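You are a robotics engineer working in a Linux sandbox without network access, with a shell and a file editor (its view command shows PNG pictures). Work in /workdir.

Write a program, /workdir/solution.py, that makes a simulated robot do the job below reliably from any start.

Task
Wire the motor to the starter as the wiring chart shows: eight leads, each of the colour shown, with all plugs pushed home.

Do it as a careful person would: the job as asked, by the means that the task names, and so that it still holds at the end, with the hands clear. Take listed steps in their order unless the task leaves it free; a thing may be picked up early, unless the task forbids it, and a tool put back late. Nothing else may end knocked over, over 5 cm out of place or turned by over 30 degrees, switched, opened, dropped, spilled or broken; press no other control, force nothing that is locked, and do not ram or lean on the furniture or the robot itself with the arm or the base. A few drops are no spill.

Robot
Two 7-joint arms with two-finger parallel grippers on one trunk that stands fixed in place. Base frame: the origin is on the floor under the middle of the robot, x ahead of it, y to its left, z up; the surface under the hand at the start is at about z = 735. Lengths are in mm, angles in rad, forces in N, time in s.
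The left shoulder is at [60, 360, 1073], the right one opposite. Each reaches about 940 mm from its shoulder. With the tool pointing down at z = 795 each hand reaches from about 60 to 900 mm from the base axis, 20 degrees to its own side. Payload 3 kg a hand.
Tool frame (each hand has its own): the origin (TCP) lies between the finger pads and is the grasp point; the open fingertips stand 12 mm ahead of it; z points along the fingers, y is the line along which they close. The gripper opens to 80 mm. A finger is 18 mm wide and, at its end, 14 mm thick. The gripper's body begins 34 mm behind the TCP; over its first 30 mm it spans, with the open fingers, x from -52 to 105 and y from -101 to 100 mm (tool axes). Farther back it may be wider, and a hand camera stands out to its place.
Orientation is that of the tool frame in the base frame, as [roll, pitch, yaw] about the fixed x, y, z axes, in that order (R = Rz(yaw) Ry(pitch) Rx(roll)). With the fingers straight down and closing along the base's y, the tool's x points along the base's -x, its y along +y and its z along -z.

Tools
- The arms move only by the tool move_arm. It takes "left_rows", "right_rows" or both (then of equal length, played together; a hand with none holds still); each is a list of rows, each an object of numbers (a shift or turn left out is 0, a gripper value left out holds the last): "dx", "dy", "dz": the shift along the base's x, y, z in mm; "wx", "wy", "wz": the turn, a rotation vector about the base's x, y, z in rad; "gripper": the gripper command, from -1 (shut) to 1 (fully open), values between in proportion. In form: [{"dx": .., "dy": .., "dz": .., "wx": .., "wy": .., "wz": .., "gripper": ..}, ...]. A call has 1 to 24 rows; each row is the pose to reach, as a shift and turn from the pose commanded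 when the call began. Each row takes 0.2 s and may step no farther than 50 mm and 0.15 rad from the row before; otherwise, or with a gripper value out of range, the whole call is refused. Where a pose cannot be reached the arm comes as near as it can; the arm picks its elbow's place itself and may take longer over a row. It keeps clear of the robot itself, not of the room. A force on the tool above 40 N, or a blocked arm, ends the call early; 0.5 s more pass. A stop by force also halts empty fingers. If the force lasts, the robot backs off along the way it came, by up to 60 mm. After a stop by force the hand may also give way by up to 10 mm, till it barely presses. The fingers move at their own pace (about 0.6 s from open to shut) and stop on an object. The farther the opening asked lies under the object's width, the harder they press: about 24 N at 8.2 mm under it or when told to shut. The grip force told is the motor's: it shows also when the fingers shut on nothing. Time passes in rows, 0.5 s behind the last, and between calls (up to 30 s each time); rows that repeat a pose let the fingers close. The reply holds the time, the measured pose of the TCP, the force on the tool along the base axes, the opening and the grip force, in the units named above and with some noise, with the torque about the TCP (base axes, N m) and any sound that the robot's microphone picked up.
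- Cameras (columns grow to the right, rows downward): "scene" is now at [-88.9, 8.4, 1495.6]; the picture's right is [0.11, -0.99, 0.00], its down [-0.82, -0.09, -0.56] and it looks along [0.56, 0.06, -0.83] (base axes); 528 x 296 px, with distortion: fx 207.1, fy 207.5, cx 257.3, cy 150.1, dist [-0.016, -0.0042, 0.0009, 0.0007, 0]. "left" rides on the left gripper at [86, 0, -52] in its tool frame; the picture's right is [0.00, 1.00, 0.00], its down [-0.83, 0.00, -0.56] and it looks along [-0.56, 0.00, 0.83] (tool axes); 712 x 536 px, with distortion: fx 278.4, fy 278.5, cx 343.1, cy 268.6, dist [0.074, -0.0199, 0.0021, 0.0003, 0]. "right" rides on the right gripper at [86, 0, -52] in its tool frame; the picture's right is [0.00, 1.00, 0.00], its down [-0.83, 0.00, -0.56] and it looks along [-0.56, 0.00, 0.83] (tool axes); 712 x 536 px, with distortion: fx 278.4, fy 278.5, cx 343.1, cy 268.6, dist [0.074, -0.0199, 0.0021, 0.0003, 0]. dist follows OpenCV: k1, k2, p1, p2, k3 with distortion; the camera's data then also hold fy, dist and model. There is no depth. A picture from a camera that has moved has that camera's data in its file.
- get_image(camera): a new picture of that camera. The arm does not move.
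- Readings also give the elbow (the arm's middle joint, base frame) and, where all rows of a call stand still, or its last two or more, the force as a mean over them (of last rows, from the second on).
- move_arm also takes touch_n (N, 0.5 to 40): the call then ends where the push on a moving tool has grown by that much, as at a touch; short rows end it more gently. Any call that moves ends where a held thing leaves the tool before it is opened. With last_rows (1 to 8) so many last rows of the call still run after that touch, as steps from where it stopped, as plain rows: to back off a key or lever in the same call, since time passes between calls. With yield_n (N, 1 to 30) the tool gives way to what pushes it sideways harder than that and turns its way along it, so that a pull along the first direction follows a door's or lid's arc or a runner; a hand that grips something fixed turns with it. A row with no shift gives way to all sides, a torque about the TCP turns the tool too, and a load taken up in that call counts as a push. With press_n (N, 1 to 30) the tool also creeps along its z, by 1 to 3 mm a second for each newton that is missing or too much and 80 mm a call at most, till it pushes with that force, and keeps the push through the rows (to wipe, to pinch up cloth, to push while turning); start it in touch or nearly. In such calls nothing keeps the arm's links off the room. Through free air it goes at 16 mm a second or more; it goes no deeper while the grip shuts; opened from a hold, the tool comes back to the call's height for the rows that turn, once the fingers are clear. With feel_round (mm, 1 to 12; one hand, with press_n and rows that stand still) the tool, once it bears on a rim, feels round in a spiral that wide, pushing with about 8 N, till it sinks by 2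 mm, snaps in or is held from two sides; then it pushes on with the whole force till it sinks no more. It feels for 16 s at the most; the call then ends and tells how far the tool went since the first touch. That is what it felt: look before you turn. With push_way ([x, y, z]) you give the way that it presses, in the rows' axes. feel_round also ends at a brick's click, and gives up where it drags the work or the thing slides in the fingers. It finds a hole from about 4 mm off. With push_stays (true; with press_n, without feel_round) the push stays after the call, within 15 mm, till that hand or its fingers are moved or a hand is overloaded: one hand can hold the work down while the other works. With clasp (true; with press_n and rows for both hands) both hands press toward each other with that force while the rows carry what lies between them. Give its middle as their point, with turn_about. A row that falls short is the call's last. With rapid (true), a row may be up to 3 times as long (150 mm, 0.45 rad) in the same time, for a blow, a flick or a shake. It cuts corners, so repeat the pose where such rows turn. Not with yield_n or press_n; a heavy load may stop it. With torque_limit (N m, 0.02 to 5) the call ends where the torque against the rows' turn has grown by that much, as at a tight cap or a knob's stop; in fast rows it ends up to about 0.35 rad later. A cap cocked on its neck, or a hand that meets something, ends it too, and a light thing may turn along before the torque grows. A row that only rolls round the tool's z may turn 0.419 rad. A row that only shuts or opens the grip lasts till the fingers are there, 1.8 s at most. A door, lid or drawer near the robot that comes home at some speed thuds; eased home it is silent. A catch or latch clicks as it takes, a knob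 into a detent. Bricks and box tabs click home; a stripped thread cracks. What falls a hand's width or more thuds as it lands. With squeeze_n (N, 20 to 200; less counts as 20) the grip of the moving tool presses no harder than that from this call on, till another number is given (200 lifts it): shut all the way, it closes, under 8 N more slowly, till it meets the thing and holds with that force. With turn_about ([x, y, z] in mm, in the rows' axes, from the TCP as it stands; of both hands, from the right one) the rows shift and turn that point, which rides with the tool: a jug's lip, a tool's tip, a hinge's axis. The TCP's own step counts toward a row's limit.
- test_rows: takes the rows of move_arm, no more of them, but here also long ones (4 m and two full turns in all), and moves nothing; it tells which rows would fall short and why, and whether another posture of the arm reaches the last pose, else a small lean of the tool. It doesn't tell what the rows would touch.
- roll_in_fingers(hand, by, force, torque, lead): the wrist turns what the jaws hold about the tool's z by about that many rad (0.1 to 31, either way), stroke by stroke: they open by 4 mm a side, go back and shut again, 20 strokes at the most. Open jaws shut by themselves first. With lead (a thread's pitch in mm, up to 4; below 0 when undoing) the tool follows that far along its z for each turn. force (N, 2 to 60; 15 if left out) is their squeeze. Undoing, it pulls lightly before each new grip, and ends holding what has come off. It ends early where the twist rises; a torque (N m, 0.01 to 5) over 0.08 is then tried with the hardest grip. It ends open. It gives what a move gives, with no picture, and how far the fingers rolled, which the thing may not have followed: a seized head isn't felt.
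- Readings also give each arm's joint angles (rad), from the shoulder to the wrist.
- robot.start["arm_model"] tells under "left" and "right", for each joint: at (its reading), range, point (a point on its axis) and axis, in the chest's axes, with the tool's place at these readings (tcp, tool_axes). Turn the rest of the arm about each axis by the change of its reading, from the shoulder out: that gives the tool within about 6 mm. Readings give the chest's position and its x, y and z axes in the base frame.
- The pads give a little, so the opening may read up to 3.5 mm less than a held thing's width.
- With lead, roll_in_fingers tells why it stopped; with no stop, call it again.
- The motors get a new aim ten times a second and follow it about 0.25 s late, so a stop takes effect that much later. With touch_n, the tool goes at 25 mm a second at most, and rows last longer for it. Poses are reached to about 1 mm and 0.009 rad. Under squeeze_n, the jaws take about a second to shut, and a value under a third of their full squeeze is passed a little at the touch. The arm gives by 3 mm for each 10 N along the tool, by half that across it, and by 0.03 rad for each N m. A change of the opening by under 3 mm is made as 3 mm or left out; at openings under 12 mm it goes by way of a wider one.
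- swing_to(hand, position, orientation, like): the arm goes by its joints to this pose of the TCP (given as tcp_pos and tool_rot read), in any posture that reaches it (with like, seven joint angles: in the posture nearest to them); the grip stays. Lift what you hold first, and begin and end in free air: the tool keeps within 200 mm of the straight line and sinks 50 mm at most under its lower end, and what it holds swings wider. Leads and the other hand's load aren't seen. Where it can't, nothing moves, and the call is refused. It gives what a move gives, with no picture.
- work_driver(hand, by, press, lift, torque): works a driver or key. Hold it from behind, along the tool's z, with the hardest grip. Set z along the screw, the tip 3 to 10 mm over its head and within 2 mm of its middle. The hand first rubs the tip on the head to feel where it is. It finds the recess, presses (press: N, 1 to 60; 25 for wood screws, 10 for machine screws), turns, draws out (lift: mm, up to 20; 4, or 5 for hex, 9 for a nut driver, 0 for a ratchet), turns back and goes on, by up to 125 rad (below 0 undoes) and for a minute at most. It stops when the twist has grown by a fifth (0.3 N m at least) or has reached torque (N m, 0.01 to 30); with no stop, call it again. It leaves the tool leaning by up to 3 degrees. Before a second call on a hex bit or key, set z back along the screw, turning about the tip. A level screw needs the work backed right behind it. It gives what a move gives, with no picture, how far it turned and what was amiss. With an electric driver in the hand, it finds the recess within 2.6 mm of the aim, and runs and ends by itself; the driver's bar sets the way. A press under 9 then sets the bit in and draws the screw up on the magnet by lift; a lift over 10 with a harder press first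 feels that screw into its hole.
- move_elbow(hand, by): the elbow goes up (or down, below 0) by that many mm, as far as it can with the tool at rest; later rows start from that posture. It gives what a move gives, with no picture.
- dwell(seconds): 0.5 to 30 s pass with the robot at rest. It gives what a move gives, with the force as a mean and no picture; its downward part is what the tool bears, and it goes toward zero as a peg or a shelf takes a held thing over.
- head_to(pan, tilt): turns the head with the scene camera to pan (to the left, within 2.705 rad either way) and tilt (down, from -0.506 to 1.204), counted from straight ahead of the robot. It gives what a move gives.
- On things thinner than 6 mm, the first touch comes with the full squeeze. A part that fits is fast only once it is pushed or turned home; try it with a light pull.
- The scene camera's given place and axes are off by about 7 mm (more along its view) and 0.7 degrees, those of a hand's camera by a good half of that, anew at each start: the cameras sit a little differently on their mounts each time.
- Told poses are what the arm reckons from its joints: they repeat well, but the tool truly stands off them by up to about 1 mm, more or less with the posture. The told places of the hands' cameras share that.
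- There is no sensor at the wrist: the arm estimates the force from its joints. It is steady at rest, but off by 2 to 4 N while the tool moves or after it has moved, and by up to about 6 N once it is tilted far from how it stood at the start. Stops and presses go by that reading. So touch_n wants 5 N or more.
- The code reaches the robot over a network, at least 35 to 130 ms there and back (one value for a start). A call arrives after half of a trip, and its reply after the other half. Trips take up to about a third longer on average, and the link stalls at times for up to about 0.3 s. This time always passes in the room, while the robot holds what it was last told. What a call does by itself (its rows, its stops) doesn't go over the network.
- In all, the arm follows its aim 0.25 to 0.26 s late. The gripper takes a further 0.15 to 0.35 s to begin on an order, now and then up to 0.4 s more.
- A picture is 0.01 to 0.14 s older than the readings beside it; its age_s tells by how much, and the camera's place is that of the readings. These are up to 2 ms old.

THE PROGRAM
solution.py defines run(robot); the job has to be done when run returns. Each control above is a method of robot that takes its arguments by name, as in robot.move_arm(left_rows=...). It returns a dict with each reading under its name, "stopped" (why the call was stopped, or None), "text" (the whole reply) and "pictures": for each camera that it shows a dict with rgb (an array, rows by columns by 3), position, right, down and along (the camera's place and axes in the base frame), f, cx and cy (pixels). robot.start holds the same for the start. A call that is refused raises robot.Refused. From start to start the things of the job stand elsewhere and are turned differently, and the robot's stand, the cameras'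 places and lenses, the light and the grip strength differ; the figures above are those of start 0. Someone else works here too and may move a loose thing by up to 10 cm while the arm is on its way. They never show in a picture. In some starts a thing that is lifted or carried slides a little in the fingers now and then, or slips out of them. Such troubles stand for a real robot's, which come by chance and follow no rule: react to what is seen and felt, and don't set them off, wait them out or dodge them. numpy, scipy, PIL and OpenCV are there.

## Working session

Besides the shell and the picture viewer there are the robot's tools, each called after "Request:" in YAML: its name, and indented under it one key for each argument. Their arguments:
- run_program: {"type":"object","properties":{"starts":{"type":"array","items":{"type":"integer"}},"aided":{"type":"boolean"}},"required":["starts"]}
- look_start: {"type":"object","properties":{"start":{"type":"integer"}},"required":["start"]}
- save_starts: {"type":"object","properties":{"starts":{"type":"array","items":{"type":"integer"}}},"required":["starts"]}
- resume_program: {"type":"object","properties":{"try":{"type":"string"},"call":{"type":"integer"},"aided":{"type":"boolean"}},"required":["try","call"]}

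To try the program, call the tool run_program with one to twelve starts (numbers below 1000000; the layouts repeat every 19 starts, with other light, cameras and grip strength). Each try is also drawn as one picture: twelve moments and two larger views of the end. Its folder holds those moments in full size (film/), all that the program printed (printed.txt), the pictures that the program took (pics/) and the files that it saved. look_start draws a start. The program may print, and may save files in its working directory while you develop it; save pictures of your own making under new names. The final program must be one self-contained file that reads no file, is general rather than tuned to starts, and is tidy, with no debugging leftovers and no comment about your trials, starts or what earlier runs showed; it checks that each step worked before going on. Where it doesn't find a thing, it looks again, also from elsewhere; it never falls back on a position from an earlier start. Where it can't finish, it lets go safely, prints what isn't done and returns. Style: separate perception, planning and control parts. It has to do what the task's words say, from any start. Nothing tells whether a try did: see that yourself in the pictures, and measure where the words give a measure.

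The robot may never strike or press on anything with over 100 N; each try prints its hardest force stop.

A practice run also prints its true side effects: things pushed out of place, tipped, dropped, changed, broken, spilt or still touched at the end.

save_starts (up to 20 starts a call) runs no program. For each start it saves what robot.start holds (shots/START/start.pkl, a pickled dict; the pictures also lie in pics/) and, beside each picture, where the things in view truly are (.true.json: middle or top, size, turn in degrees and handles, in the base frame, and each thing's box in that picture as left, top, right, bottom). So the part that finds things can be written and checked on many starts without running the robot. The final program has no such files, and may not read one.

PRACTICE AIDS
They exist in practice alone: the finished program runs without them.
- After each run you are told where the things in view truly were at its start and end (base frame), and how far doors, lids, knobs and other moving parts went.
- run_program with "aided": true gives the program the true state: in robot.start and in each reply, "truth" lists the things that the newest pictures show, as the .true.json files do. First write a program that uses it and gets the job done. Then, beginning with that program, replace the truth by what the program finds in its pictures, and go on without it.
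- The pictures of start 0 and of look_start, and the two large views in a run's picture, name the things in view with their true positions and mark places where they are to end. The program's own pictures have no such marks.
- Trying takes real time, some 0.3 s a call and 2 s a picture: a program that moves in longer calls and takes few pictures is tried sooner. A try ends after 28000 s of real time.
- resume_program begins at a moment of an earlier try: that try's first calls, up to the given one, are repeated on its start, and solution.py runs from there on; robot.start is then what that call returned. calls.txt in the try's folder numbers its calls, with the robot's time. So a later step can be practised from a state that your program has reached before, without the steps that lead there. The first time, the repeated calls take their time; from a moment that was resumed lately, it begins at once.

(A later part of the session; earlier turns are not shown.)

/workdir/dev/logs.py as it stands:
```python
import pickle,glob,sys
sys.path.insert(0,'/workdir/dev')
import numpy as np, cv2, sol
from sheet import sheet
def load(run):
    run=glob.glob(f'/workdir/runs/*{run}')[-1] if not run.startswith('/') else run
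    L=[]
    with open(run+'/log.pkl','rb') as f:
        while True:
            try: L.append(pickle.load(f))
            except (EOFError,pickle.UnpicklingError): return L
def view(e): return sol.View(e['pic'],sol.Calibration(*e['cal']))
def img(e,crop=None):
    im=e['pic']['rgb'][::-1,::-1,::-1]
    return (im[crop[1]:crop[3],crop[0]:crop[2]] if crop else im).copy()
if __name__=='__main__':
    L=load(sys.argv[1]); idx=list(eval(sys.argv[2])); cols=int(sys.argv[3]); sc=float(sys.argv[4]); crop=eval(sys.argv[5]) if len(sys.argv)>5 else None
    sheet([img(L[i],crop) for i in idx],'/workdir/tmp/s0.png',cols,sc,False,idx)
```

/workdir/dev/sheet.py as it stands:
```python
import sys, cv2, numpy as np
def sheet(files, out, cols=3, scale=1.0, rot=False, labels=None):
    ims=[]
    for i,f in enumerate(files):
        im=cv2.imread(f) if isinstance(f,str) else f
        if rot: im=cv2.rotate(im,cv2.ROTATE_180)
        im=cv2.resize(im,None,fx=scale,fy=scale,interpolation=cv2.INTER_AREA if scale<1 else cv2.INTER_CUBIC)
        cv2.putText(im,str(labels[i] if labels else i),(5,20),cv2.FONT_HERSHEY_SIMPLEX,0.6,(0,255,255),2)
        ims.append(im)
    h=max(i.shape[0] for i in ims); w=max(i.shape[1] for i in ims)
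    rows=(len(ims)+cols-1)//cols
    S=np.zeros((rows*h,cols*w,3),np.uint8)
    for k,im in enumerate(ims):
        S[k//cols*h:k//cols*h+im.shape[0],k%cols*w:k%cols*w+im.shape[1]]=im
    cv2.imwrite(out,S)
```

```bash
cd /workdir && cat > dev/stat.py <<'E'
import sys,glob,re,numpy as np,collections
np.set_printoptions(precision=2,suppress=True,linewidth=170)
num=lambda s:[float(x) for x in re.findall(r'-?\d+\.?\d*',s)]
land=[];seat=collections.defaultdict(list);probe=[];push=collections.Counter();odd=[]
for d in sorted(glob.glob(f'/workdir/runs/{sys.argv[1]}*'),key=lambda d:int(d.split('start')[1])):
    st=d.split('start')[1]; first=None; n=0
    for l in open(d+'/dev.txt'):
        w=l.split()
        if w[0]=='PIC': pic=w[1]
        if w[0]=='STEP':
            sock=l.split('->')[1].split()[0]
            if '[] cost' in l and first is not None:
                v=num(l); y=(232-30*first) if first<8 else (-22-30*(first-8)); way=-1 if first<8 else 1
                land.append((-v[1],way*(v[2]-y),way*v[4]))
            first=int(sock) if sock!='None' and '[] cost' not in l else None
        if w[0]=='probe': probe.append(num(l)[0]); n=0
        if w[0]=='probe' and probe[-1]<3 or w[0]=='feel': odd.append(f'{st} PIC {pic} sock {sock} '+l.strip())
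        if w[0]=='push':
            n+=1
            if 'snap' in l: push[n]+=1
            if n==7 or (num(l)[1]<-25 and 'snap' not in l): odd.append(f'{st} PIC {pic} sock {sock} nosnap {n} '+l.strip())
        if w[0]=='seated':
            s=float(re.search(r' s(-?[\d.]+)',l)[1]); o=float(w[-1]); seat[w[2]].append((s,o))
            if o>0.9 or s<(0.72 if w[2]=='white' else 0.5): odd.append(f'{st} PIC {pic} '+l.strip())
land=np.array(land); print('landing d,dy,yaw',np.percentile(land,[0,5,25,50,75,95,100],axis=0).T,np.corrcoef(land.T)[0])
print('probe',len(probe),np.percentile(probe,[0,5,25,50,75,100]),'strokes',push)
for c,v in seat.items(): print(c,len(v),*np.percentile(v,[0,5,50,95,100],axis=0).T)
print('\n'.join(odd))
E
python3 dev/stat.py 015; grep -h "^likeness" runs/015*/dev.txt | python3 -c "
import sys,re,numpy as np
A=np.array([[float(x) for x in re.findall(r'-?\d+\.?\d*',l)] for l in sys.stdin]); print(len(A),A[:,:8].min(0),(A[:,:8]-A[:,8:]).min(0).round(2))"; grep -h "^chart" runs/015*/dev.txt | sort | uniq -c
```

```text
landing d,dy,yaw [[151.5  157.12 180.   191.25 198.   211.88 222.  ]
 [143.5  163.75 201.25 227.5  248.5  258.62 271.  ]
 [ 75.    75.    82.    82.    90.    98.   120.  ]] [ 1.   -0.43  0.6 ]
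probe 191 [-1.03  0.12  2.62  3.77  4.08  5.93] strokes Counter({1: 180, 8: 2, 2: 2, 6: 1, 4: 1, 3: 1})
blue 100 [0.6  0.61 0.65 0.7  0.72] [-0.42 -0.17  0.17  0.43  4.88]
red 96 [0.64 0.65 0.7  0.74 0.76] [-0.44 -0.35  0.01  0.3   0.56]
yellow 98 [0.57 0.57 0.64 0.69 0.71] [-0.86 -0.66 -0.32  0.66  5.22]
green 56 [0.57 0.6  0.64 0.7  0.73] [-0.3  -0.24  0.04  5.47  6.51]
white 52 [0.33 0.85 0.95 0.99 0.99] [0.32 0.41 0.76 5.92 9.96]
0 PIC 150 seated 7 white [-13.2  21.8  34. ] y0 p0.0 s0.98 out 1.00
0 PIC 157 sock 15 probe 2.04 [-0.6  0.3  0.1] [7.  0.8 0.1]
0 PIC 158 sock 15 feel 8.35 [13.4  0.9  1.1]
0 PIC 166 sock 13 probe 1.69 [-2.7  0.1  0.2] [ 6.7 -0.1 -0.1]
0 PIC 167 sock 13 feel 7.75 [12.8  0.3  0.9]
0 PIC 192 seated 15 white [ -15.8 -231.    34. ] y-1 p0.0 s0.97 out 0.92
1 PIC 68 sock 10 probe 0.93 [-1.   1.1 -0.6] [ 5.9 -0.8  0.5]
1 PIC 69 sock 10 feel 7.37 [12.4 -0.6  1.4]
1 PIC 77 sock 2 probe 2.79 [-0.6 -0.4 -1.3] [ 7.8 -0.1 -0.6]
1 PIC 78 sock 2 feel 5.62 [10.7 -0.4 -0.5]
1 PIC 78 sock 2 nosnap 4 push 3.00 [-27.6  -1.5   7.4]
1 PIC 79 seated 2 blue [-18.  171.4  34.1] y0 p0.3 s0.62 out 4.88
1 PIC 79 sock 2 nosnap 7 push 3.00 [-20.4  -0.3   2.6]
1 PIC 103 sock 0 probe 1.82 [0.4 0.8 0.8] [ 6.8 -0.4 -0. ]
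1 PIC 104 sock 0 feel 8.68 [13.7 -0.   0.7]
1 PIC 128 sock 9 probe -0.02 [-0.2  1.6 -1.2] [ 5.  -0.3  0.3]
1 PIC 129 sock 9 feel 7.44 [12.5 -0.   0.9]
1 PIC 179 sock 12 probe -0.03 [ 0.8 -0.  -1.5] [ 4.9 -0.1 -0.2]
1 PIC 180 sock 12 feel 7.81 [12.8  0.   0.8]
1 PIC 196 sock 4 nosnap 7 push 3.00 [-27.7  -3.3   2.5]
1 PIC 197 seated 4 blue [-11.2 109.2  34.1] y2 p0.3 s0.62 out 1.97
2 PIC 48 sock 10 probe 0.24 [-1.3  0.9  0.5] [ 5.3  0.5 -0.4]
2 PIC 49 sock 10 feel 8.00 [13.1 -0.2  0.4]
2 PIC 112 sock 13 probe -0.10 [-0.6  0.1  1.6] [ 4.9  0.6 -0.1]
2 PIC 113 sock 13 feel 8.03 [13.1 -0.1  0.9]
2 PIC 129 sock 3 probe -1.03 [-3.   1.2 -2.9] [ 4.   0.1 -1.3]
2 PIC 130 sock 3 feel 6.06 [11.1  0.8  2.6]
2 PIC 170 sock 0 probe 1.15 [ 0.7  1.8 -1.4] [6.2 0.4 0.5]
2 PIC 171 sock 0 feel 9.10 [14.2  0.8  1.9]
2 PIC 195 sock 15 probe 0.49 [0.6 0.3 0.7] [5.5 0.2 0.3]
2 PIC 196 sock 15 feel 8.44 [13.5 -0.8  0.6]
3 PIC 72 sock 2 probe 0.27 [0.4 0.2 1.7] [ 5.3 -0.4  0.1]
3 PIC 73 sock 2 feel 8.22 [13.3 -0.   0.3]
3 PIC 119 sock 3 probe 1.37 [ 0.4 -1.2  1.5] [6.3 0.4 0.1]
3 PIC 120 sock 3 feel 8.55 [13.6  0.4  0.3]
3 PIC 136 sock 11 probe 2.52 [-2.4  1.6 -0.7] [7.5 0.6 0.3]
3 PIC 137 sock 11 feel 8.41 [13.5  1.1  2.1]
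3 PIC 153 sock 14 probe 0.07 [-1.4 -0.   1.5] [ 5.1 -0.3 -0. ]
3 PIC 154 sock 14 feel 8.35 [13.4  0.4 -1.1]
3 PIC 154 sock 14 nosnap 4 push 3.00 [-25.6  -3.4   7. ]
3 PIC 155 seated 14 green [ -15.4 -201.4   34.1] y-0 p0.3 s0.62 out 1.30
3 PIC 162 sock 15 probe 0.01 [-0.4  0.5  0.4] [ 5.  -0.2 -0.8]
3 PIC 163 sock 15 feel 3.22 [ 8.4  0.8 -6.3]
3 PIC 163 sock 15 nosnap 5 push 3.00 [-27.4   0.4   1.5]
3 PIC 164 seated 15 white [ -23.8 -231.7   33.9] y0 p-0.2 s0.38 out 9.96
3 PIC 165 seated 15 white [ -17.3 -230.9   34. ] y-1 p0.2 s0.33 out 3.43
3 PIC 172 sock 7 probe 0.90 [ 0.7 -0.3  1.2] [5.9 0.4 0. ]
3 PIC 173 sock 7 feel 8.77 [13.9 -0.   1.1]
3 PIC 197 seated 14 green [ -15.4 -201.3   34.1] y-0 p0.4 s0.61 out 1.27
4 PIC 63 sock 10 probe 0.81 [ 0.3 -0.2 -0.4] [ 5.8 -0.1  0.5]
4 PIC 64 sock 10 feel 9.49 [14.6  1.2  0.7]
4 PIC 80 sock 4 probe 1.21 [ 1.3 -0.1 -1.1] [ 6.2 -0.1  0.4]
4 PIC 81 sock 4 feel 7.29 [12.3  0.   1.5]
4 PIC 149 sock 15 probe 0.67 [-0.5 -1.1  1.9] [ 5.7 -0.3 -0.6]
4 PIC 150 sock 15 feel 8.53 [13.6  0.5  0.1]
4 PIC 178 sock 12 probe 0.89 [ 0.9 -0.8 -2.5] [5.9 0.2 0.3]
4 PIC 179 sock 12 feel 8.44 [13.5  0.5  0.6]
5 PIC 55 seated 7 white [-14.7  21.8  34. ] y0 p0.0 s0.93 out 0.96
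5 PIC 84 sock 4 probe 0.55 [0.7 0.8 0.3] [5.6 0.3 0.1]
5 PIC 85 sock 4 feel 8.39 [13.5  0.   0.8]
5 PIC 135 sock 12 nosnap 7 push 3.00 [-0.1  0.3  2.5]
5 PIC 136 seated 12 yellow [ -16.6 -141.2   34. ] y-1 p0.2 s0.61 out 5.22
5 PIC 137 seated 12 yellow [ -16.  -140.7   34. ] y-2 p0.2 s0.64 out 4.93
5 PIC 137 sock 12 nosnap 18 push 3.00 [-25.3   5.3   2.7]
5 PIC 138 seated 12 yellow [ -14.1 -140.5   34. ] y-2 p0.2 s0.62 out 4.17
5 PIC 169 sock 2 probe -0.00 [ 0.1 -0.8  0.6] [ 5.  0. -0.]
5 PIC 170 sock 2 feel 7.69 [12.8  0.5  1.2]
5 PIC 184 sock 1 probe 1.31 [ 1.8  0.3 -1. ] [ 6.3 -0.2 -0.4]
5 PIC 185 sock 1 feel 8.75 [13.8  0.3  0.5]
5 PIC 207 seated 12 yellow [ -14.3 -139.9   34. ] y-2 p0.2 s0.65 out 4.46
5 PIC 207 sock 9 nosnap 5 push 3.00 [-27.5  -4.3   1.4]
5 PIC 208 seated 12 yellow [ -13.8 -140.    34. ] y-2 p0.2 s0.66 out 4.03
5 PIC 212 seated 15 white [ -13.  -230.2   34. ] y-2 p-0.0 s0.93 out 1.00
6 PIC 49 sock 9 probe 0.98 [-1.6 -1.9  0.4] [ 6.   0.1 -0.1]
6 PIC 50 sock 9 feel 9.62 [14.7  0.7  0.2]
6 PIC 58 sock 13 probe 0.09 [-0.7 -0.9  1.2] [ 5.1  0.2 -0.4]
6 PIC 59 sock 13 feel 8.04 [13.1  0.1  0.8]
6 PIC 83 sock 10 probe 1.43 [ 0.1 -0.1 -1. ] [ 6.5 -0.1 -0.4]
6 PIC 84 sock 10 feel 9.26 [14.3  0.2 -0.7]
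6 PIC 124 sock 15 probe 2.28 [-0.3 -1.6  0.5] [ 7.2  0.4 -0.1]
6 PIC 125 sock 15 feel 8.32 [13.3  0.4  0.5]
6 PIC 133 sock 7 probe 0.71 [-1.1 -1.6  1.8] [ 5.7  0.1 -0.5]
6 PIC 134 sock 7 feel 8.38 [13.4  0.6  0.6]
7 PIC 80 sock 13 probe 0.42 [ 0.2 -0.2  0.4] [ 5.4 -0.7 -0.1]
7 PIC 81 sock 13 feel 8.97 [14.1  0.7  1.9]
7 PIC 97 sock 14 probe 1.12 [ 0.4  1.4 -1.1] [ 6.1  0.3 -0.2]
7 PIC 98 sock 14 feel 8.85 [13.9  0.9 -0.2]
7 PIC 226 sock 10 probe 1.09 [-0.7  0.1 -0.7] [ 6.1  0.2 -0.3]
7 PIC 227 sock 10 feel 7.62 [12.7  0.4  1. ]
7 PIC 251 sock 9 probe 0.18 [-1.2 -1.2 -0.1] [ 5.2 -0.7 -0.7]
7 PIC 252 sock 9 feel 8.99 [14.2 -0.1  1.5]
8 PIC 46 sock 7 probe 0.16 [-0.9 -1.  -0.8] [ 5.2 -0.3 -0.8]
8 PIC 47 sock 7 feel 8.61 [13.7  0.4  0.8]
8 PIC 55 sock 15 probe 1.72 [-5.2 -0.5  0.5] [6.7 0.2 0.7]
8 PIC 56 sock 15 feel 8.87 [13.9  0.1  2.4]
8 PIC 56 sock 15 nosnap 1 push 8.93 [-25.9  10.6  -4.9]
8 PIC 57 seated 15 white [ -20.2 -232.1   34. ] y-0 p0.1 s0.92 out 6.00
8 PIC 57 sock 15 nosnap 5 push 3.00 [-28.   -0.3   1.7]
8 PIC 58 seated 15 white [ -19.8 -232.    34. ] y-0 p0.1 s0.94 out 6.04
8 PIC 58 sock 15 nosnap 7 push 3.00 [-16.5  -1.7   0.7]
8 PIC 58 sock 15 nosnap 9 push 3.00 [-29.6  -1.7   3.2]
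8 PIC 59 seated 15 white [ -20.  -231.7   34. ] y-0 p0.1 s0.95 out 5.85
8 PIC 114 sock 1 probe 1.37 [-1.7 -1.1 -0.5] [ 6.4  0.1 -0.4]
8 PIC 115 sock 1 feel 8.35 [13.4  0.3  0.7]
8 PIC 179 sock 5 probe 2.96 [-3.3 -2.6  0.6] [ 8.   0.3 -0.8]
8 PIC 180 sock 5 feel 9.11 [14.2  1.2  0.3]
9 PIC 148 sock 7 probe 0.73 [-0.1  1.3 -0.2] [5.8 0.  0.1]
9 PIC 149 sock 7 feel 8.60 [13.7 -0.2  0.6]
9 PIC 165 sock 13 probe 2.71 [0.3 0.6 0.8] [7.7 0.2 0.7]
9 PIC 166 sock 13 feel 8.62 [13.7 -0.6  0. ]
9 PIC 191 sock 13 probe 0.89 [0.1 1.2 0.2] [ 5.9  0.4 -0.5]
9 PIC 192 sock 13 feel 8.36 [13.4  0.2  0.5]
9 PIC 217 seated 15 white [ -15.3 -230.9   34. ] y-1 p0.2 s0.84 out 1.37
10 PIC 68 sock 9 probe 1.51 [-1.9 -0.5  1.9] [ 6.5  0.2 -0.1]
10 PIC 69 sock 9 feel 7.72 [12.7  0.6  1. ]
10 PIC 101 sock 4 probe 2.85 [-3.4 -0.3  1.5] [7.9 0.4 0.5]
10 PIC 102 sock 4 feel 8.91 [14.1  0.2  1.8]
10 PIC 110 sock 13 probe 2.13 [ 1.1  1.3 -0.9] [7.1 0.2 0.4]
10 PIC 111 sock 13 feel 6.40 [11.5  0.8  3.4]
10 PIC 143 sock 7 probe 2.21 [-1.9 -0.8  1.8] [7.2 0.5 0.3]
10 PIC 144 sock 7 feel 8.46 [13.6  0.3  1.6]
10 PIC 152 sock 14 probe -0.66 [-1.6 -2.   0.2] [ 4.4 -0.5 -0.6]
10 PIC 153 sock 14 feel 5.82 [11.1 -0.1 -1.1]
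10 PIC 153 sock 14 nosnap 4 push 3.00 [-28.6   5.    9. ]
10 PIC 154 seated 14 green [ -19.9 -200.5   34.1] y-1 p0.2 s0.61 out 6.51
10 PIC 154 sock 14 nosnap 7 push 3.00 [-20.7   1.7   4. ]
10 PIC 154 sock 14 nosnap 8 push 3.00 [-27.2   4.1   4.4]
10 PIC 155 seated 14 green [ -19.2 -200.6   34.1] y-1 p0.2 s0.60 out 6.00
10 PIC 155 sock 14 nosnap 12 push 3.00 [-30.6   3.5   2.7]
10 PIC 156 seated 14 green [ -17.9 -200.4   34.1] y-1 p0.2 s0.61 out 4.94
10 PIC 183 sock 12 probe 1.04 [-0.9  0.5  0.2] [ 6.   0.4 -0.1]
10 PIC 184 sock 12 feel 8.58 [13.6 -0.1  0.5]
10 PIC 208 seated 14 green [ -19.1 -200.2   34.1] y-1 p0.4 s0.62 out 4.91
10 PIC 208 sock 3 nosnap 5 push 3.00 [-27.3  -4.6   1.9]
10 PIC 209 seated 14 green [ -19.1 -200.4   34. ] y-1 p0.2 s0.61 out 5.19
10 PIC 209 sock 3 nosnap 7 push 3.00 [-9.4 -3.1 -0.4]
10 PIC 209 sock 3 nosnap 9 push 3.00 [-26.5  -5.7   1.6]
10 PIC 210 seated 14 green [ -19.4 -200.1   34.1] y-1 p0.2 s0.61 out 5.48
10 PIC 226 seated 14 green [ -19.5 -200.3   34.1] y-1 p0.3 s0.62 out 5.47
10 PIC 226 sock 3 nosnap 13 push 3.00 [-26.9  -4.    4.4]
10 PIC 227 seated 14 green [ -19.  -200.7   34.1] y-1 p0.4 s0.61 out 4.90
10 PIC 227 sock 3 nosnap 17 push 3.00 [-28.6  -3.9   5.5]
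10 PIC 228 seated 14 green [ -17.9 -200.4   34.1] y-1 p0.2 s0.60 out 3.88
10 PIC 244 seated 14 green [ -18.  -200.5   34.1] y-1 p0.3 s0.60 out 3.97
10 PIC 244 sock 3 nosnap 21 push 3.00 [-26.5  -3.    2.9]
10 PIC 245 seated 14 green [ -18.4 -200.4   34.1] y-1 p0.3 s0.61 out 4.70
10 PIC 245 sock 3 nosnap 25 push 3.00 [-26.3  -5.7   2.9]
10 PIC 246 seated 14 green [ -18.4 -200.3   34. ] y-1 p0.2 s0.62 out 4.58
12 PIC 90 sock 3 probe 0.61 [ 2.5 -2.5  0.7] [5.7 0.3 0.2]
12 PIC 91 sock 3 feel 8.86 [14.1  0.1  1.4]
12 PIC 99 sock 12 probe 0.00 [ 0.7 -0.1  1.3] [ 5.  -0.5  0. ]
12 PIC 100 sock 12 feel 8.91 [13.9  0.4  0.2]
12 PIC 136 sock 10 probe 0.84 [ 1.2 -2.6  1.7] [ 5.9 -0.4  0.4]
12 PIC 137 sock 10 feel 7.79 [12.9 -0.5  0.3]
12 PIC 145 sock 2 probe 2.45 [-0.6  0.   2.6] [7.5 0.1 0.7]
12 PIC 146 sock 2 feel 8.69 [13.8  0.6  1.8]
12 PIC 162 sock 14 probe 1.15 [-0.4  1.2  0.9] [ 6.1  0.1 -0.5]
12 PIC 163 sock 14 feel 8.74 [13.8  0.   0. ]
24 [0.93000001 0.87       0.87       0.93000001 0.91000003 0.94
 0.91000003 0.98000002] [0.22 0.12 0.13 0.14 0.07 0.18 0.64 0.88]
      4 chart None
     12 chart [('red', np.int64(0), np.int64(8)), ('yellow', np.int64(1), np.int64(9)), ('blue', np.int64(2), np.int64(10)), ('yellow', np.int64(3), np.int64(12)), ('blue', np.int64(4), np.int64(13)), ('red', np.int64(5), np.int64(11)), ('green', np.int64(6), np.int64(14)), ('white', np.int64(7), np.int64(15))]
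```

```bash
cd /workdir && cat > dev/ctx.py <<'E'
import sys,re
L=open(f'/workdir/runs/{sys.argv[1]}/dev.txt').read().splitlines()
a,b=[next(i for i,l in enumerate(L) if l.startswith(f'PIC {k} ')) for k in sys.argv[2:4]]
for l in L[a:b+3]:
    if l.startswith('move') and len(sys.argv)<5: continue
    print(re.sub(r'\s+',' ',re.sub(r"array|_rows|[\[\]\(\)',]|np.float64|\{.*\}|stopped in row|the force on the tool changed by as much as was asked; the c?",'',l))[:150])
E
python3 dev/ctx.py 015_start10 151 154; echo; python3 dev/ctx.py 015_start8 54 57; echo;  python3 dev/ctx.py 015_start5 134 139; python3 - <<'E'
import sys; sys.path.insert(0,'/workdir/dev')
from logs import *
ims=[];lab=[]
for r,idx in (('015_start10',(152,154,246)),('015_start8',(55,57,59)),('015_start5',(135,136,139))):
    L=load(r)
    for i in idx: ims.append(img(L[i],(280,100,460,290))); lab.append(f'{r[-3:]} {i}')
sheet(ims,'/workdir/tmp/s0.png',3,2.2,False,lab)
E
```

```text
PIC 151 left t 804.50
close green -98.9 396.9 6. y-25 p0.0 s0.66 crowd 0.00 back 3.00 lean 0.00
shut 10.50 36.90
PIC 152 left t 824.50
box 8 1.8 1.4 -0.87
held green 2.9 0. -7.6 y0 p0.1 s0.66 | firm green 1.6 -0.4 -7.9 y0 p1.7 s0.64
probe -0.66 -1.6 -2. 0.2 4.4 -0.5 -0.6
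PIC 153 left t 828.80
feel 5.82 11.1 -0.1 -1.1
push 11.98 -0.9 -1.8 1.9 
push 3.00 -11.4 0.3 4.8 
push 3.00 -21.4 2.9 7.2 
push 3.00 -28.6 5. 9. 
PIC 154 left t 843.90
box 8 2. 1.2 -0.86
seated 14 green -19.9 -200.5 34.1 y-1 p0.2 s0.61 out 6.51

PIC 54 right t 253.70
close white -201.1 -219.5 6. y-94 p-0.0 s0.99 crowd 0.00 back 3.00 lean 0.00
shut 10.70 29.00
PIC 55 right t 263.80
box 8 0. -0.1 0.01
held white 2.8 0. -6.9 y0 p-0.1 s0.99 | firm white 2.9 0.3 -7.1 y-0 p1.1 s0.70
probe 1.72 -5.2 -0.5 0.5 6.7 0.2 0.7
PIC 56 right t 267.60
feel 8.87 13.9 0.1 2.4
push 8.93 -25.9 10.6 -4.9 
PIC 57 right t 291.70
box 8 -0.3 -0.5 0.14
seated 15 white -20.2 -232.1 34. y-0 p0.1 s0.92 out 6.00

PIC 134 left t 684.70
close yellow -157.8 -99.7 6. y-75 p0.0 s0.63 crowd 0.11 back 3.00 lean 0.00
shut 10.30 30.30
PIC 135 left t 695.60
box 8 -0.2 -0. 0.05
held yellow 3.3 0. -12.2 y0 p0.2 s0.63 | firm yellow 3.8 0.1 -12. y-0 p-0.1 s0.75
probe 4.13 -5.1 2.3 1.3 9.1 0.1 -0.6
push 13.67 -0.5 -1.4 4. 
push 3.00 1.6 -0.1 0.5 
push 3.00 1.8 0.7 -0.2 
push 3.00 -7.9 2.7 1.7 
push 3.00 -19.2 7.2 4.5 
push 3.00 -24. 9.7 1.2 
push 3.00 -0.1 0.3 2.5 
PIC 136 left t 712.20
box 8 3. 0. -0.90
seated 12 yellow -16.6 -141.2 34. y-1 p0.2 s0.61 out 5.22
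push 11.22 -19.7 3. 1.2 
push 3.00 -18.6 3. 1.8 
push 3.00 -17.9 2.2 1.6 
push 3.00 -19.3 4.6 2.7 
push 3.00 -20.5 4.6 4.2 
push 3.00 -21.8 3.6 3.6 
push 3.00 -21.7 3.9 1.3 
PIC 137 left t 728.00
box 8 3.4 0.5 -1.13
seated 12 yellow -16. -140.7 34. y-2 p0.2 s0.64 out 4.93
push 10.93 -0.9 -0.3 0.5 
push 3.00 -9.6 1.1 0.5 
push 3.00 -18.1 2.7 1.1 
push 3.00 -25.3 5.3 2.7 
PIC 138 left t 742.10
box 8 4.6 0.7 -1.42
seated 12 yellow -14.1 -140.5 34. y-2 p0.2 s0.62 out 4.17
PIC 139 left t 745.90
PIC 140 right t 745.90
```

View /workdir/tmp/s0.png

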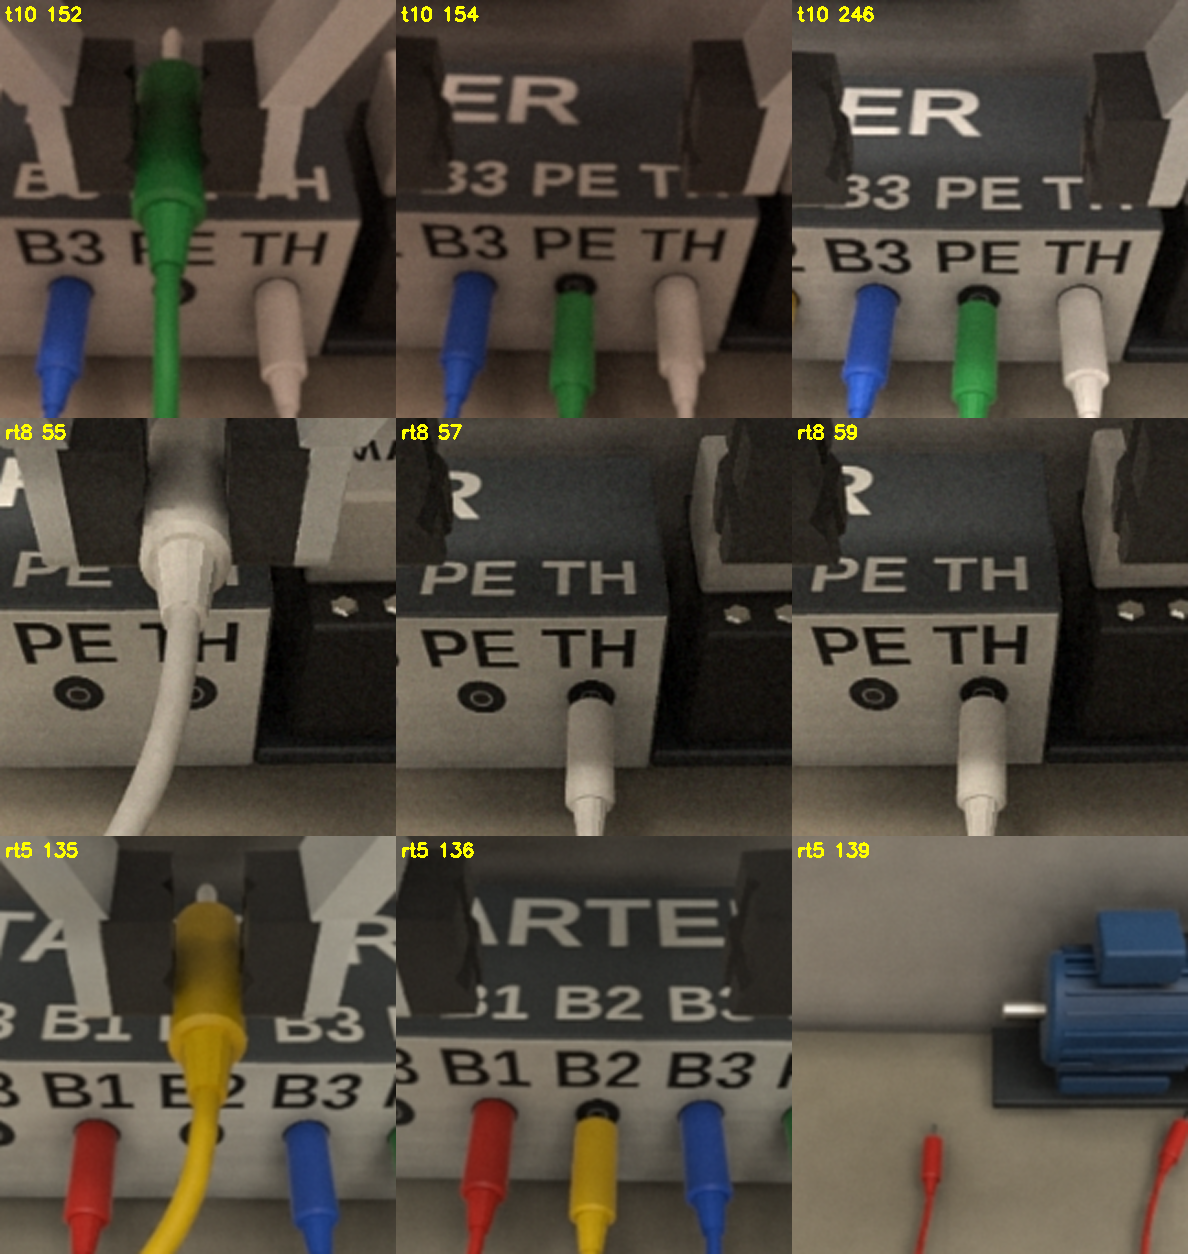

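```bash
cd /workdir && wc -l src/*.py && cat src/00_head.py src/40_plan.py
```

```text
   57 src/00_head.py
  248 src/10_view.py
  223 src/20_leads.py
   55 src/30_chart.py
  229 src/40_plan.py
   94 src/50_arm.py
  191 src/60_skills.py
   32 src/70_rig.py
  191 src/80_job.py
 1320 total
"""Wires a motor to its starter with eight patch leads, as the chart on the wall shows.

Lengths are in mm. Unless a name says otherwise, places are given in the bench frame: its origin
lies on the table under the middle of the row of sockets, x runs into the sockets, y to the left
and z up. The leads therefore lie at negative x.
"""
from contextlib import suppress
from dataclasses import dataclass, field, replace
from itertools import permutations

import cv2
import numpy as np
from scipy import ndimage
from scipy.optimize import least_squares, linear_sum_assignment
from scipy.spatial.transform import Rotation

# ----------------------------------------------------------------------------- the equipment

TABLE_HEIGHT = 735.0
SOCKET_HEIGHT = 34.0
SOCKET_Y = np.array([232.0 - 30 * i for i in range(8)] + [-22.0 - 30 * i for i in range(8)])
SOCKETS = np.stack([np.zeros(16), SOCKET_Y, np.full(16, SOCKET_HEIGHT)], axis=1)
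RING_RADIUS = 6.5
LABELS = SOCKETS + [0.0, 0.0, 16.7]
LABEL_SIZE = np.array([28.0, 16.8])
CHART_DEPTH = 85.0                  # the chart hangs about this far behind the sockets

COLOURS = ("red", "yellow", "blue", "green", "white")
PLUG_RADIUS = 6.0
BODY_FRONT, BODY_REAR, BOOT_END, PIN_TIP = 14.2, -14.3, -24.5, 28.0     # along a plug, from its middle
CABLE_LENGTH = 370.0
HOME_DEPTH = PIN_TIP - BODY_FRONT
HOME_TOLERANCE = 1.5

FINGER_LENGTH = 12.0                # from the TCP to the fingertips
HAND_OUTLINE = np.array([(x, side * y, z) for side in (1, -1)      # the lowest corners of the gripper's body
                         for x, y, z in ((52, 45, 43), (31, 101, 34), (-115, 45, 34))])

X, Y, Z = np.eye(3)


def unit(v):
    return v / np.maximum(np.linalg.norm(v, axis=-1, keepdims=True), 1e-9)


def heading(yaw, pitch=0.0):
    """Unit vector that is turned by yaw to the left of x and raised by pitch."""
    return np.array([np.cos(yaw) * np.cos(pitch), np.sin(yaw) * np.cos(pitch), np.sin(pitch)])


def wrap(angle):
    return (angle + np.pi) % (2 * np.pi) - np.pi


def hand_axes(yaw=0.0, pitch=0.0, roll=0.0):
    """A hand's turn from fingers down and camera behind; it then holds a plug along heading(yaw, pitch)."""
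    return Rotation.from_euler("ZYX", [yaw, -pitch, roll])
# ----------------------------------------------------------------------------- planning

HANG_HEIGHT = 450.0                 # a lead held by one end at this height hangs free of the table
FINGER_ROOM = patch(np.arange(-10, 11, 2.0), np.arange(10.5, 26, 1.5))


@dataclass(eq=False)
class Reach:
    """Where an arm gets to with its fingers down."""
    side: int
    shoulder: np.ndarray
    NEAREST, FARTHEST = 240.0, 785.0

    def distance(self, point):
        return np.linalg.norm((point - self.shoulder)[:2])

    def strain(self, point, yaw=0.0):
        """0 for a pose well within reach, growing toward the limits, infinite beyond them."""
        x, y = (point - self.shoulder)[:2]
        distance = np.hypot(x, y)
        if not self.NEAREST < distance < self.FARTHEST or abs(yaw - np.arctan2(y, x)) > np.radians(150):
            return np.inf
        return max(0.0, (distance - 620) / 160, (290 - distance) / 50)

    def within(self, point):
        """The place nearest to a point that the arm gets to."""
        scale = np.clip(self.distance(point), self.NEAREST + 8, self.FARTHEST) / self.distance(point)
        return np.append((self.shoulder + scale * (point - self.shoulder))[:2], point[2])


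@dataclass
class Grip:
    """Where the fingers close, and how the hand is turned and leans back."""
    place: np.ndarray
    yaw: float
    lean: float = 0.0
    cost: float = 0.0

    @property
    def axes(self):
        return hand_axes(self.yaw, self.lean)

    def clears_boxes(self):
        return (self.place + self.axes.apply(HAND_OUTLINE))[:, 0].max() < -1.5


@dataclass
class Step:
    """A hand takes a plug (with none: a cable) to a socket or, with no socket, to a spot on the table.

    With a route, it lifts the whole lead up to far_end and lays it down along that route on its way.
    """
    cost: float
    side: int
    plug: Plug
    grip: Grip
    socket: int = None
    route: list = field(default_factory=list)
    far_end: np.ndarray = None


GRIP_CHOICES = sorted((0.1 * (back - 3) + 2 * abs(turn) + 2 * lean, back, turn, lean) for back in range(3, 10)
                      for turn in np.radians(np.arange(-26, 27, 2)) for lean in np.radians([0, 8]))


def plan_grip(plug, reach):
    """The grip nearest to a plug's middle and direction that the arm can take, or None."""
    for cost, back, turn, lean in GRIP_CHOICES:
        grip = Grip(plug.at(-back), wrap(plug.yaw + turn), lean)
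        grip.cost = cost + reach.strain(grip.place, grip.yaw)
        if np.isfinite(grip.cost) and grip.clears_boxes():
            return grip
    return None


def holding_pose(held, tip, yaw):
    """The hand's pose that holds a plug level, in this direction, with its pin's tip at this place."""
    axes = hand_axes(yaw) * hand_axes(held.yaw, held.pitch).inv()
    return tip - axes.apply(held.at(PIN_TIP)), axes


def crowding(table, grip):
    """The share of the fingers' room that other things take up."""
    return float(np.mean(table.sample(table.taken, laid_out(FINGER_ROOM, grip.place, grip.yaw)) > 0.5))


def handedness(lead, plug):
    """1 if the cable curves off to the plug's right, so that it is the lead's left plug; else -1."""
    return 1 if (lead.course.mean(axis=0) - plug.middle[:2]) @ heading(plug.yaw + np.pi / 2)[:2] < 0 else -1


def far_end(lead, grip):
    return max(lead.course[[0, -1]], key=lambda end: np.linalg.norm(end - grip.place[:2]))


def landing(socket):
    """Where a half-wired lead's other plug is laid: before its socket, beyond the loops of wired leads."""
    return np.array([-195.0, 0.85 * SOCKET_Y[socket], 0.0])


def wiring_route(socket, other):
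    """Brings the held plug to its socket and leaves the hanging one at the other socket's landing."""
    y, way = SOCKET_Y[socket], np.sign(SOCKET_Y[other] - SOCKET_Y[socket])
    return [np.array(p) for p in ((-140.0, y + way * 215, HANG_HEIGHT), (-140, y + way * 205, 385),
                                  (-150, y + way * 60, 250), (-80, y, 140))]


def parking_route(y, hand, x=-85.0):
    """Lays the lead out as a U that opens toward the wall, with the held plug at (x, y)."""
    return [np.array(p) for p in ((-30.0, y - hand * 72, HANG_HEIGHT), (-35, y - hand * 72, 385),
                                  (-150, y - hand * 50, 230), (-125, y, 110), (x, y, 40))]


def lies_before(lead, wire):
    """Whether a lead lies where the wire's loop will come."""
    y = np.append(lead.course[:, 1], [plug.middle[1] for plug in lead.plugs])
    return np.any((y < SOCKET_Y[wire.motor] + 40) & (y > SOCKET_Y[wire.starter] - 40))


def cheapest(steps):
    return min((step for step in steps if np.isfinite(step.cost)), key=lambda step: step.cost, default=None)


class Planner:
    """Chooses the next step from what lies on the table.

    A wired lead loops over the table in front of its sockets, so leads that lie there are first
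    put aside. Leads are taken from the top, and each is finished before the next is begun.
    """

    def __init__(self, wires, reaches, top):
        self.wires, self.reaches, self.top = wires, reaches, top
        self.colours = {socket: wire.colour for wire in wires for socket in (wire.motor, wire.starter)}
        self.plugged = set()
        self.failures = []

    def open_sockets(self, wire):
        return [socket for socket in (wire.motor, wire.starter) if socket not in self.plugged]

    def sockets_for(self, colour):
        """The open and the plugged sockets that take this colour."""
        sockets = {socket for socket, wanted in self.colours.items() if wanted == colour}
        return sockets - self.plugged, sockets & self.plugged

    def grip_cost(self, table, lead, grip, side):
        failed = sum(3 if step.side == side else 1.5 for step in self.failures
                     if np.linalg.norm(step.grip.place - grip.place) < 20)
        return grip.cost + min(30 * crowding(table, grip), 2.0) + failed + 8 * (lead.covered > 1) + 0.05 * lead.covered

    def plug_grips(self, table, lead):
        for plug in lead.plugs:
            for reach in self.reaches:
                if grip := plan_grip(plug, reach):
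                    yield self.grip_cost(table, lead, grip, reach.side) + 3 * max(0.0, 1 - plug.score), plug, grip, reach

    def finishing_steps(self, table, leads, wire):
        """Steps that plug in the second end of a half-wired lead."""
        socket, = self.open_sockets(wire)
        outlet = SOCKETS[wire.motor + wire.starter - socket, :2] - [20, 0]
        for lead in leads:
            if lead.colour == wire.colour and len(lead.plugs) == 1 \
                    and np.linalg.norm(lead.course[40:] - outlet, axis=1).min() < 45:
                for cost, plug, grip, reach in self.plug_grips(table, replace(lead, covered=0.0)):
                    yield Step(cost + reach.strain(SOCKETS[socket] - 15 * X), reach.side, plug, grip, socket)

    def relaying_steps(self, wire):
        """Steps that pull out a half-wired lead's first plug and lay the lead anew."""
        other, = self.open_sockets(wire)
        socket = wire.motor + wire.starter - other
        plug = Plug(wire.colour, SOCKETS[socket] - BODY_FRONT * X, 0.0, socket=socket)
        for reach in self.reaches:
            for first, second in ((socket, other), (other, socket)):
                cost = 8 + reach.strain(plug.middle) + self.wiring_strain(reach, first, second) + 0.5 * (first == socket)
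                yield Step(cost, reach.side, plug, Grip(plug.middle, 0.0), first, wiring_route(first, second), landing(other))

    def wiring_strain(self, reach, socket, other):
        """How hard it is for one arm to begin a wire at this socket, and for either to finish it."""
        finish = min(max(r.strain(landing(other)), r.strain(SOCKETS[other] - 15 * X)) for r in self.reaches)
        return max(map(reach.strain, wiring_route(socket, other) + [SOCKETS[socket] - 15 * X])) + min(finish, 3.0)

    def starting_steps(self, table, lead, wire):
        for cost, plug, grip, reach in self.plug_grips(table, lead):
            for socket, other, hand in ((wire.motor, wire.starter, 1), (wire.starter, wire.motor, -1)):
                total = cost + self.wiring_strain(reach, socket, other) + 1.5 * (hand != handedness(lead, plug))
                yield Step(total, reach.side, plug, grip, socket, wiring_route(socket, other), far_end(lead, grip))

    def parking_steps(self, table, lead, others):
        for cost, plug, grip, reach in self.plug_grips(table, lead):
            hand = handedness(lead, plug)
            edge = self.top.left if reach.side > 0 else -self.top.right
            for middle in reach.side * np.arange(edge - (85 if hand == reach.side else 115), 325, -10):
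                route = parking_route(middle + 36 * hand, hand)
                overlap = sum((1 + 3 * (other.colour == lead.colour)) * np.mean(np.abs(other.course[:, 1] - middle) < 65)
                              for other in others)
                room = min(30 * crowding(table, Grip(route[-1], 0.0)), 2.0)
                total = cost + max(map(reach.strain, route)) + overlap + room - abs(middle) / 1000
                yield Step(total, reach.side, plug, grip, None, route, far_end(lead, grip))

    def freeing_steps(self, table, lead):
        """Steps that take a lead by its cable and lay it aside, for when its plugs cannot be had."""
        for k in range(2, 60, 2):
            x, y = lead.course[k - 2] - lead.course[k + 2]
            grip = Grip(np.append(lead.course[k], 4.0), np.arctan2(y, x), cost=12 + 0.1 * k)
            if grip.clears_boxes() and self.top.bears(grip.place, 10):
                for reach in self.reaches:
                    cost = self.grip_cost(table, lead, grip, reach.side) + reach.strain(grip.place, grip.yaw)
                    route = parking_route(reach.side * 450.0, reach.side, -140.0)
                    yield Step(cost, reach.side, None, grip, None, route, far_end(lead, grip))

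    def clearing_step(self, table, lead, leads):
        others = [other for other in leads if other is not lead]
        return cheapest([*self.parking_steps(table, lead, others), *self.freeing_steps(table, lead)])

    def next_step(self, table, leads, last_resort):
        """The cheapest step that brings the job on, or None. As a last resort, work may be undone."""
        for wire in self.wires:
            if len(self.open_sockets(wire)) == 1:
                steps = list(self.finishing_steps(table, leads, wire))
                return cheapest(steps + list(self.relaying_steps(wire)) if steps or last_resort else steps)
        clearing = {lead: self.clearing_step(table, lead, leads) for lead in leads}
        choices = []
        for wire in filter(self.open_sockets, self.wires):
            for lead in (lead for lead in leads if lead.colour == wire.colour):
                in_way = [other for other in leads if other is not lead and lies_before(other, wire)]
                choices += [replace(step, cost=step.cost + 3 + 2 * len(in_way))
                            for step in map(clearing.get, in_way or [lead]) if step and (in_way or not step.plug)]
                if not in_way:
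                    choices += self.starting_steps(table, lead, wire)
        return cheapest(choices)
```

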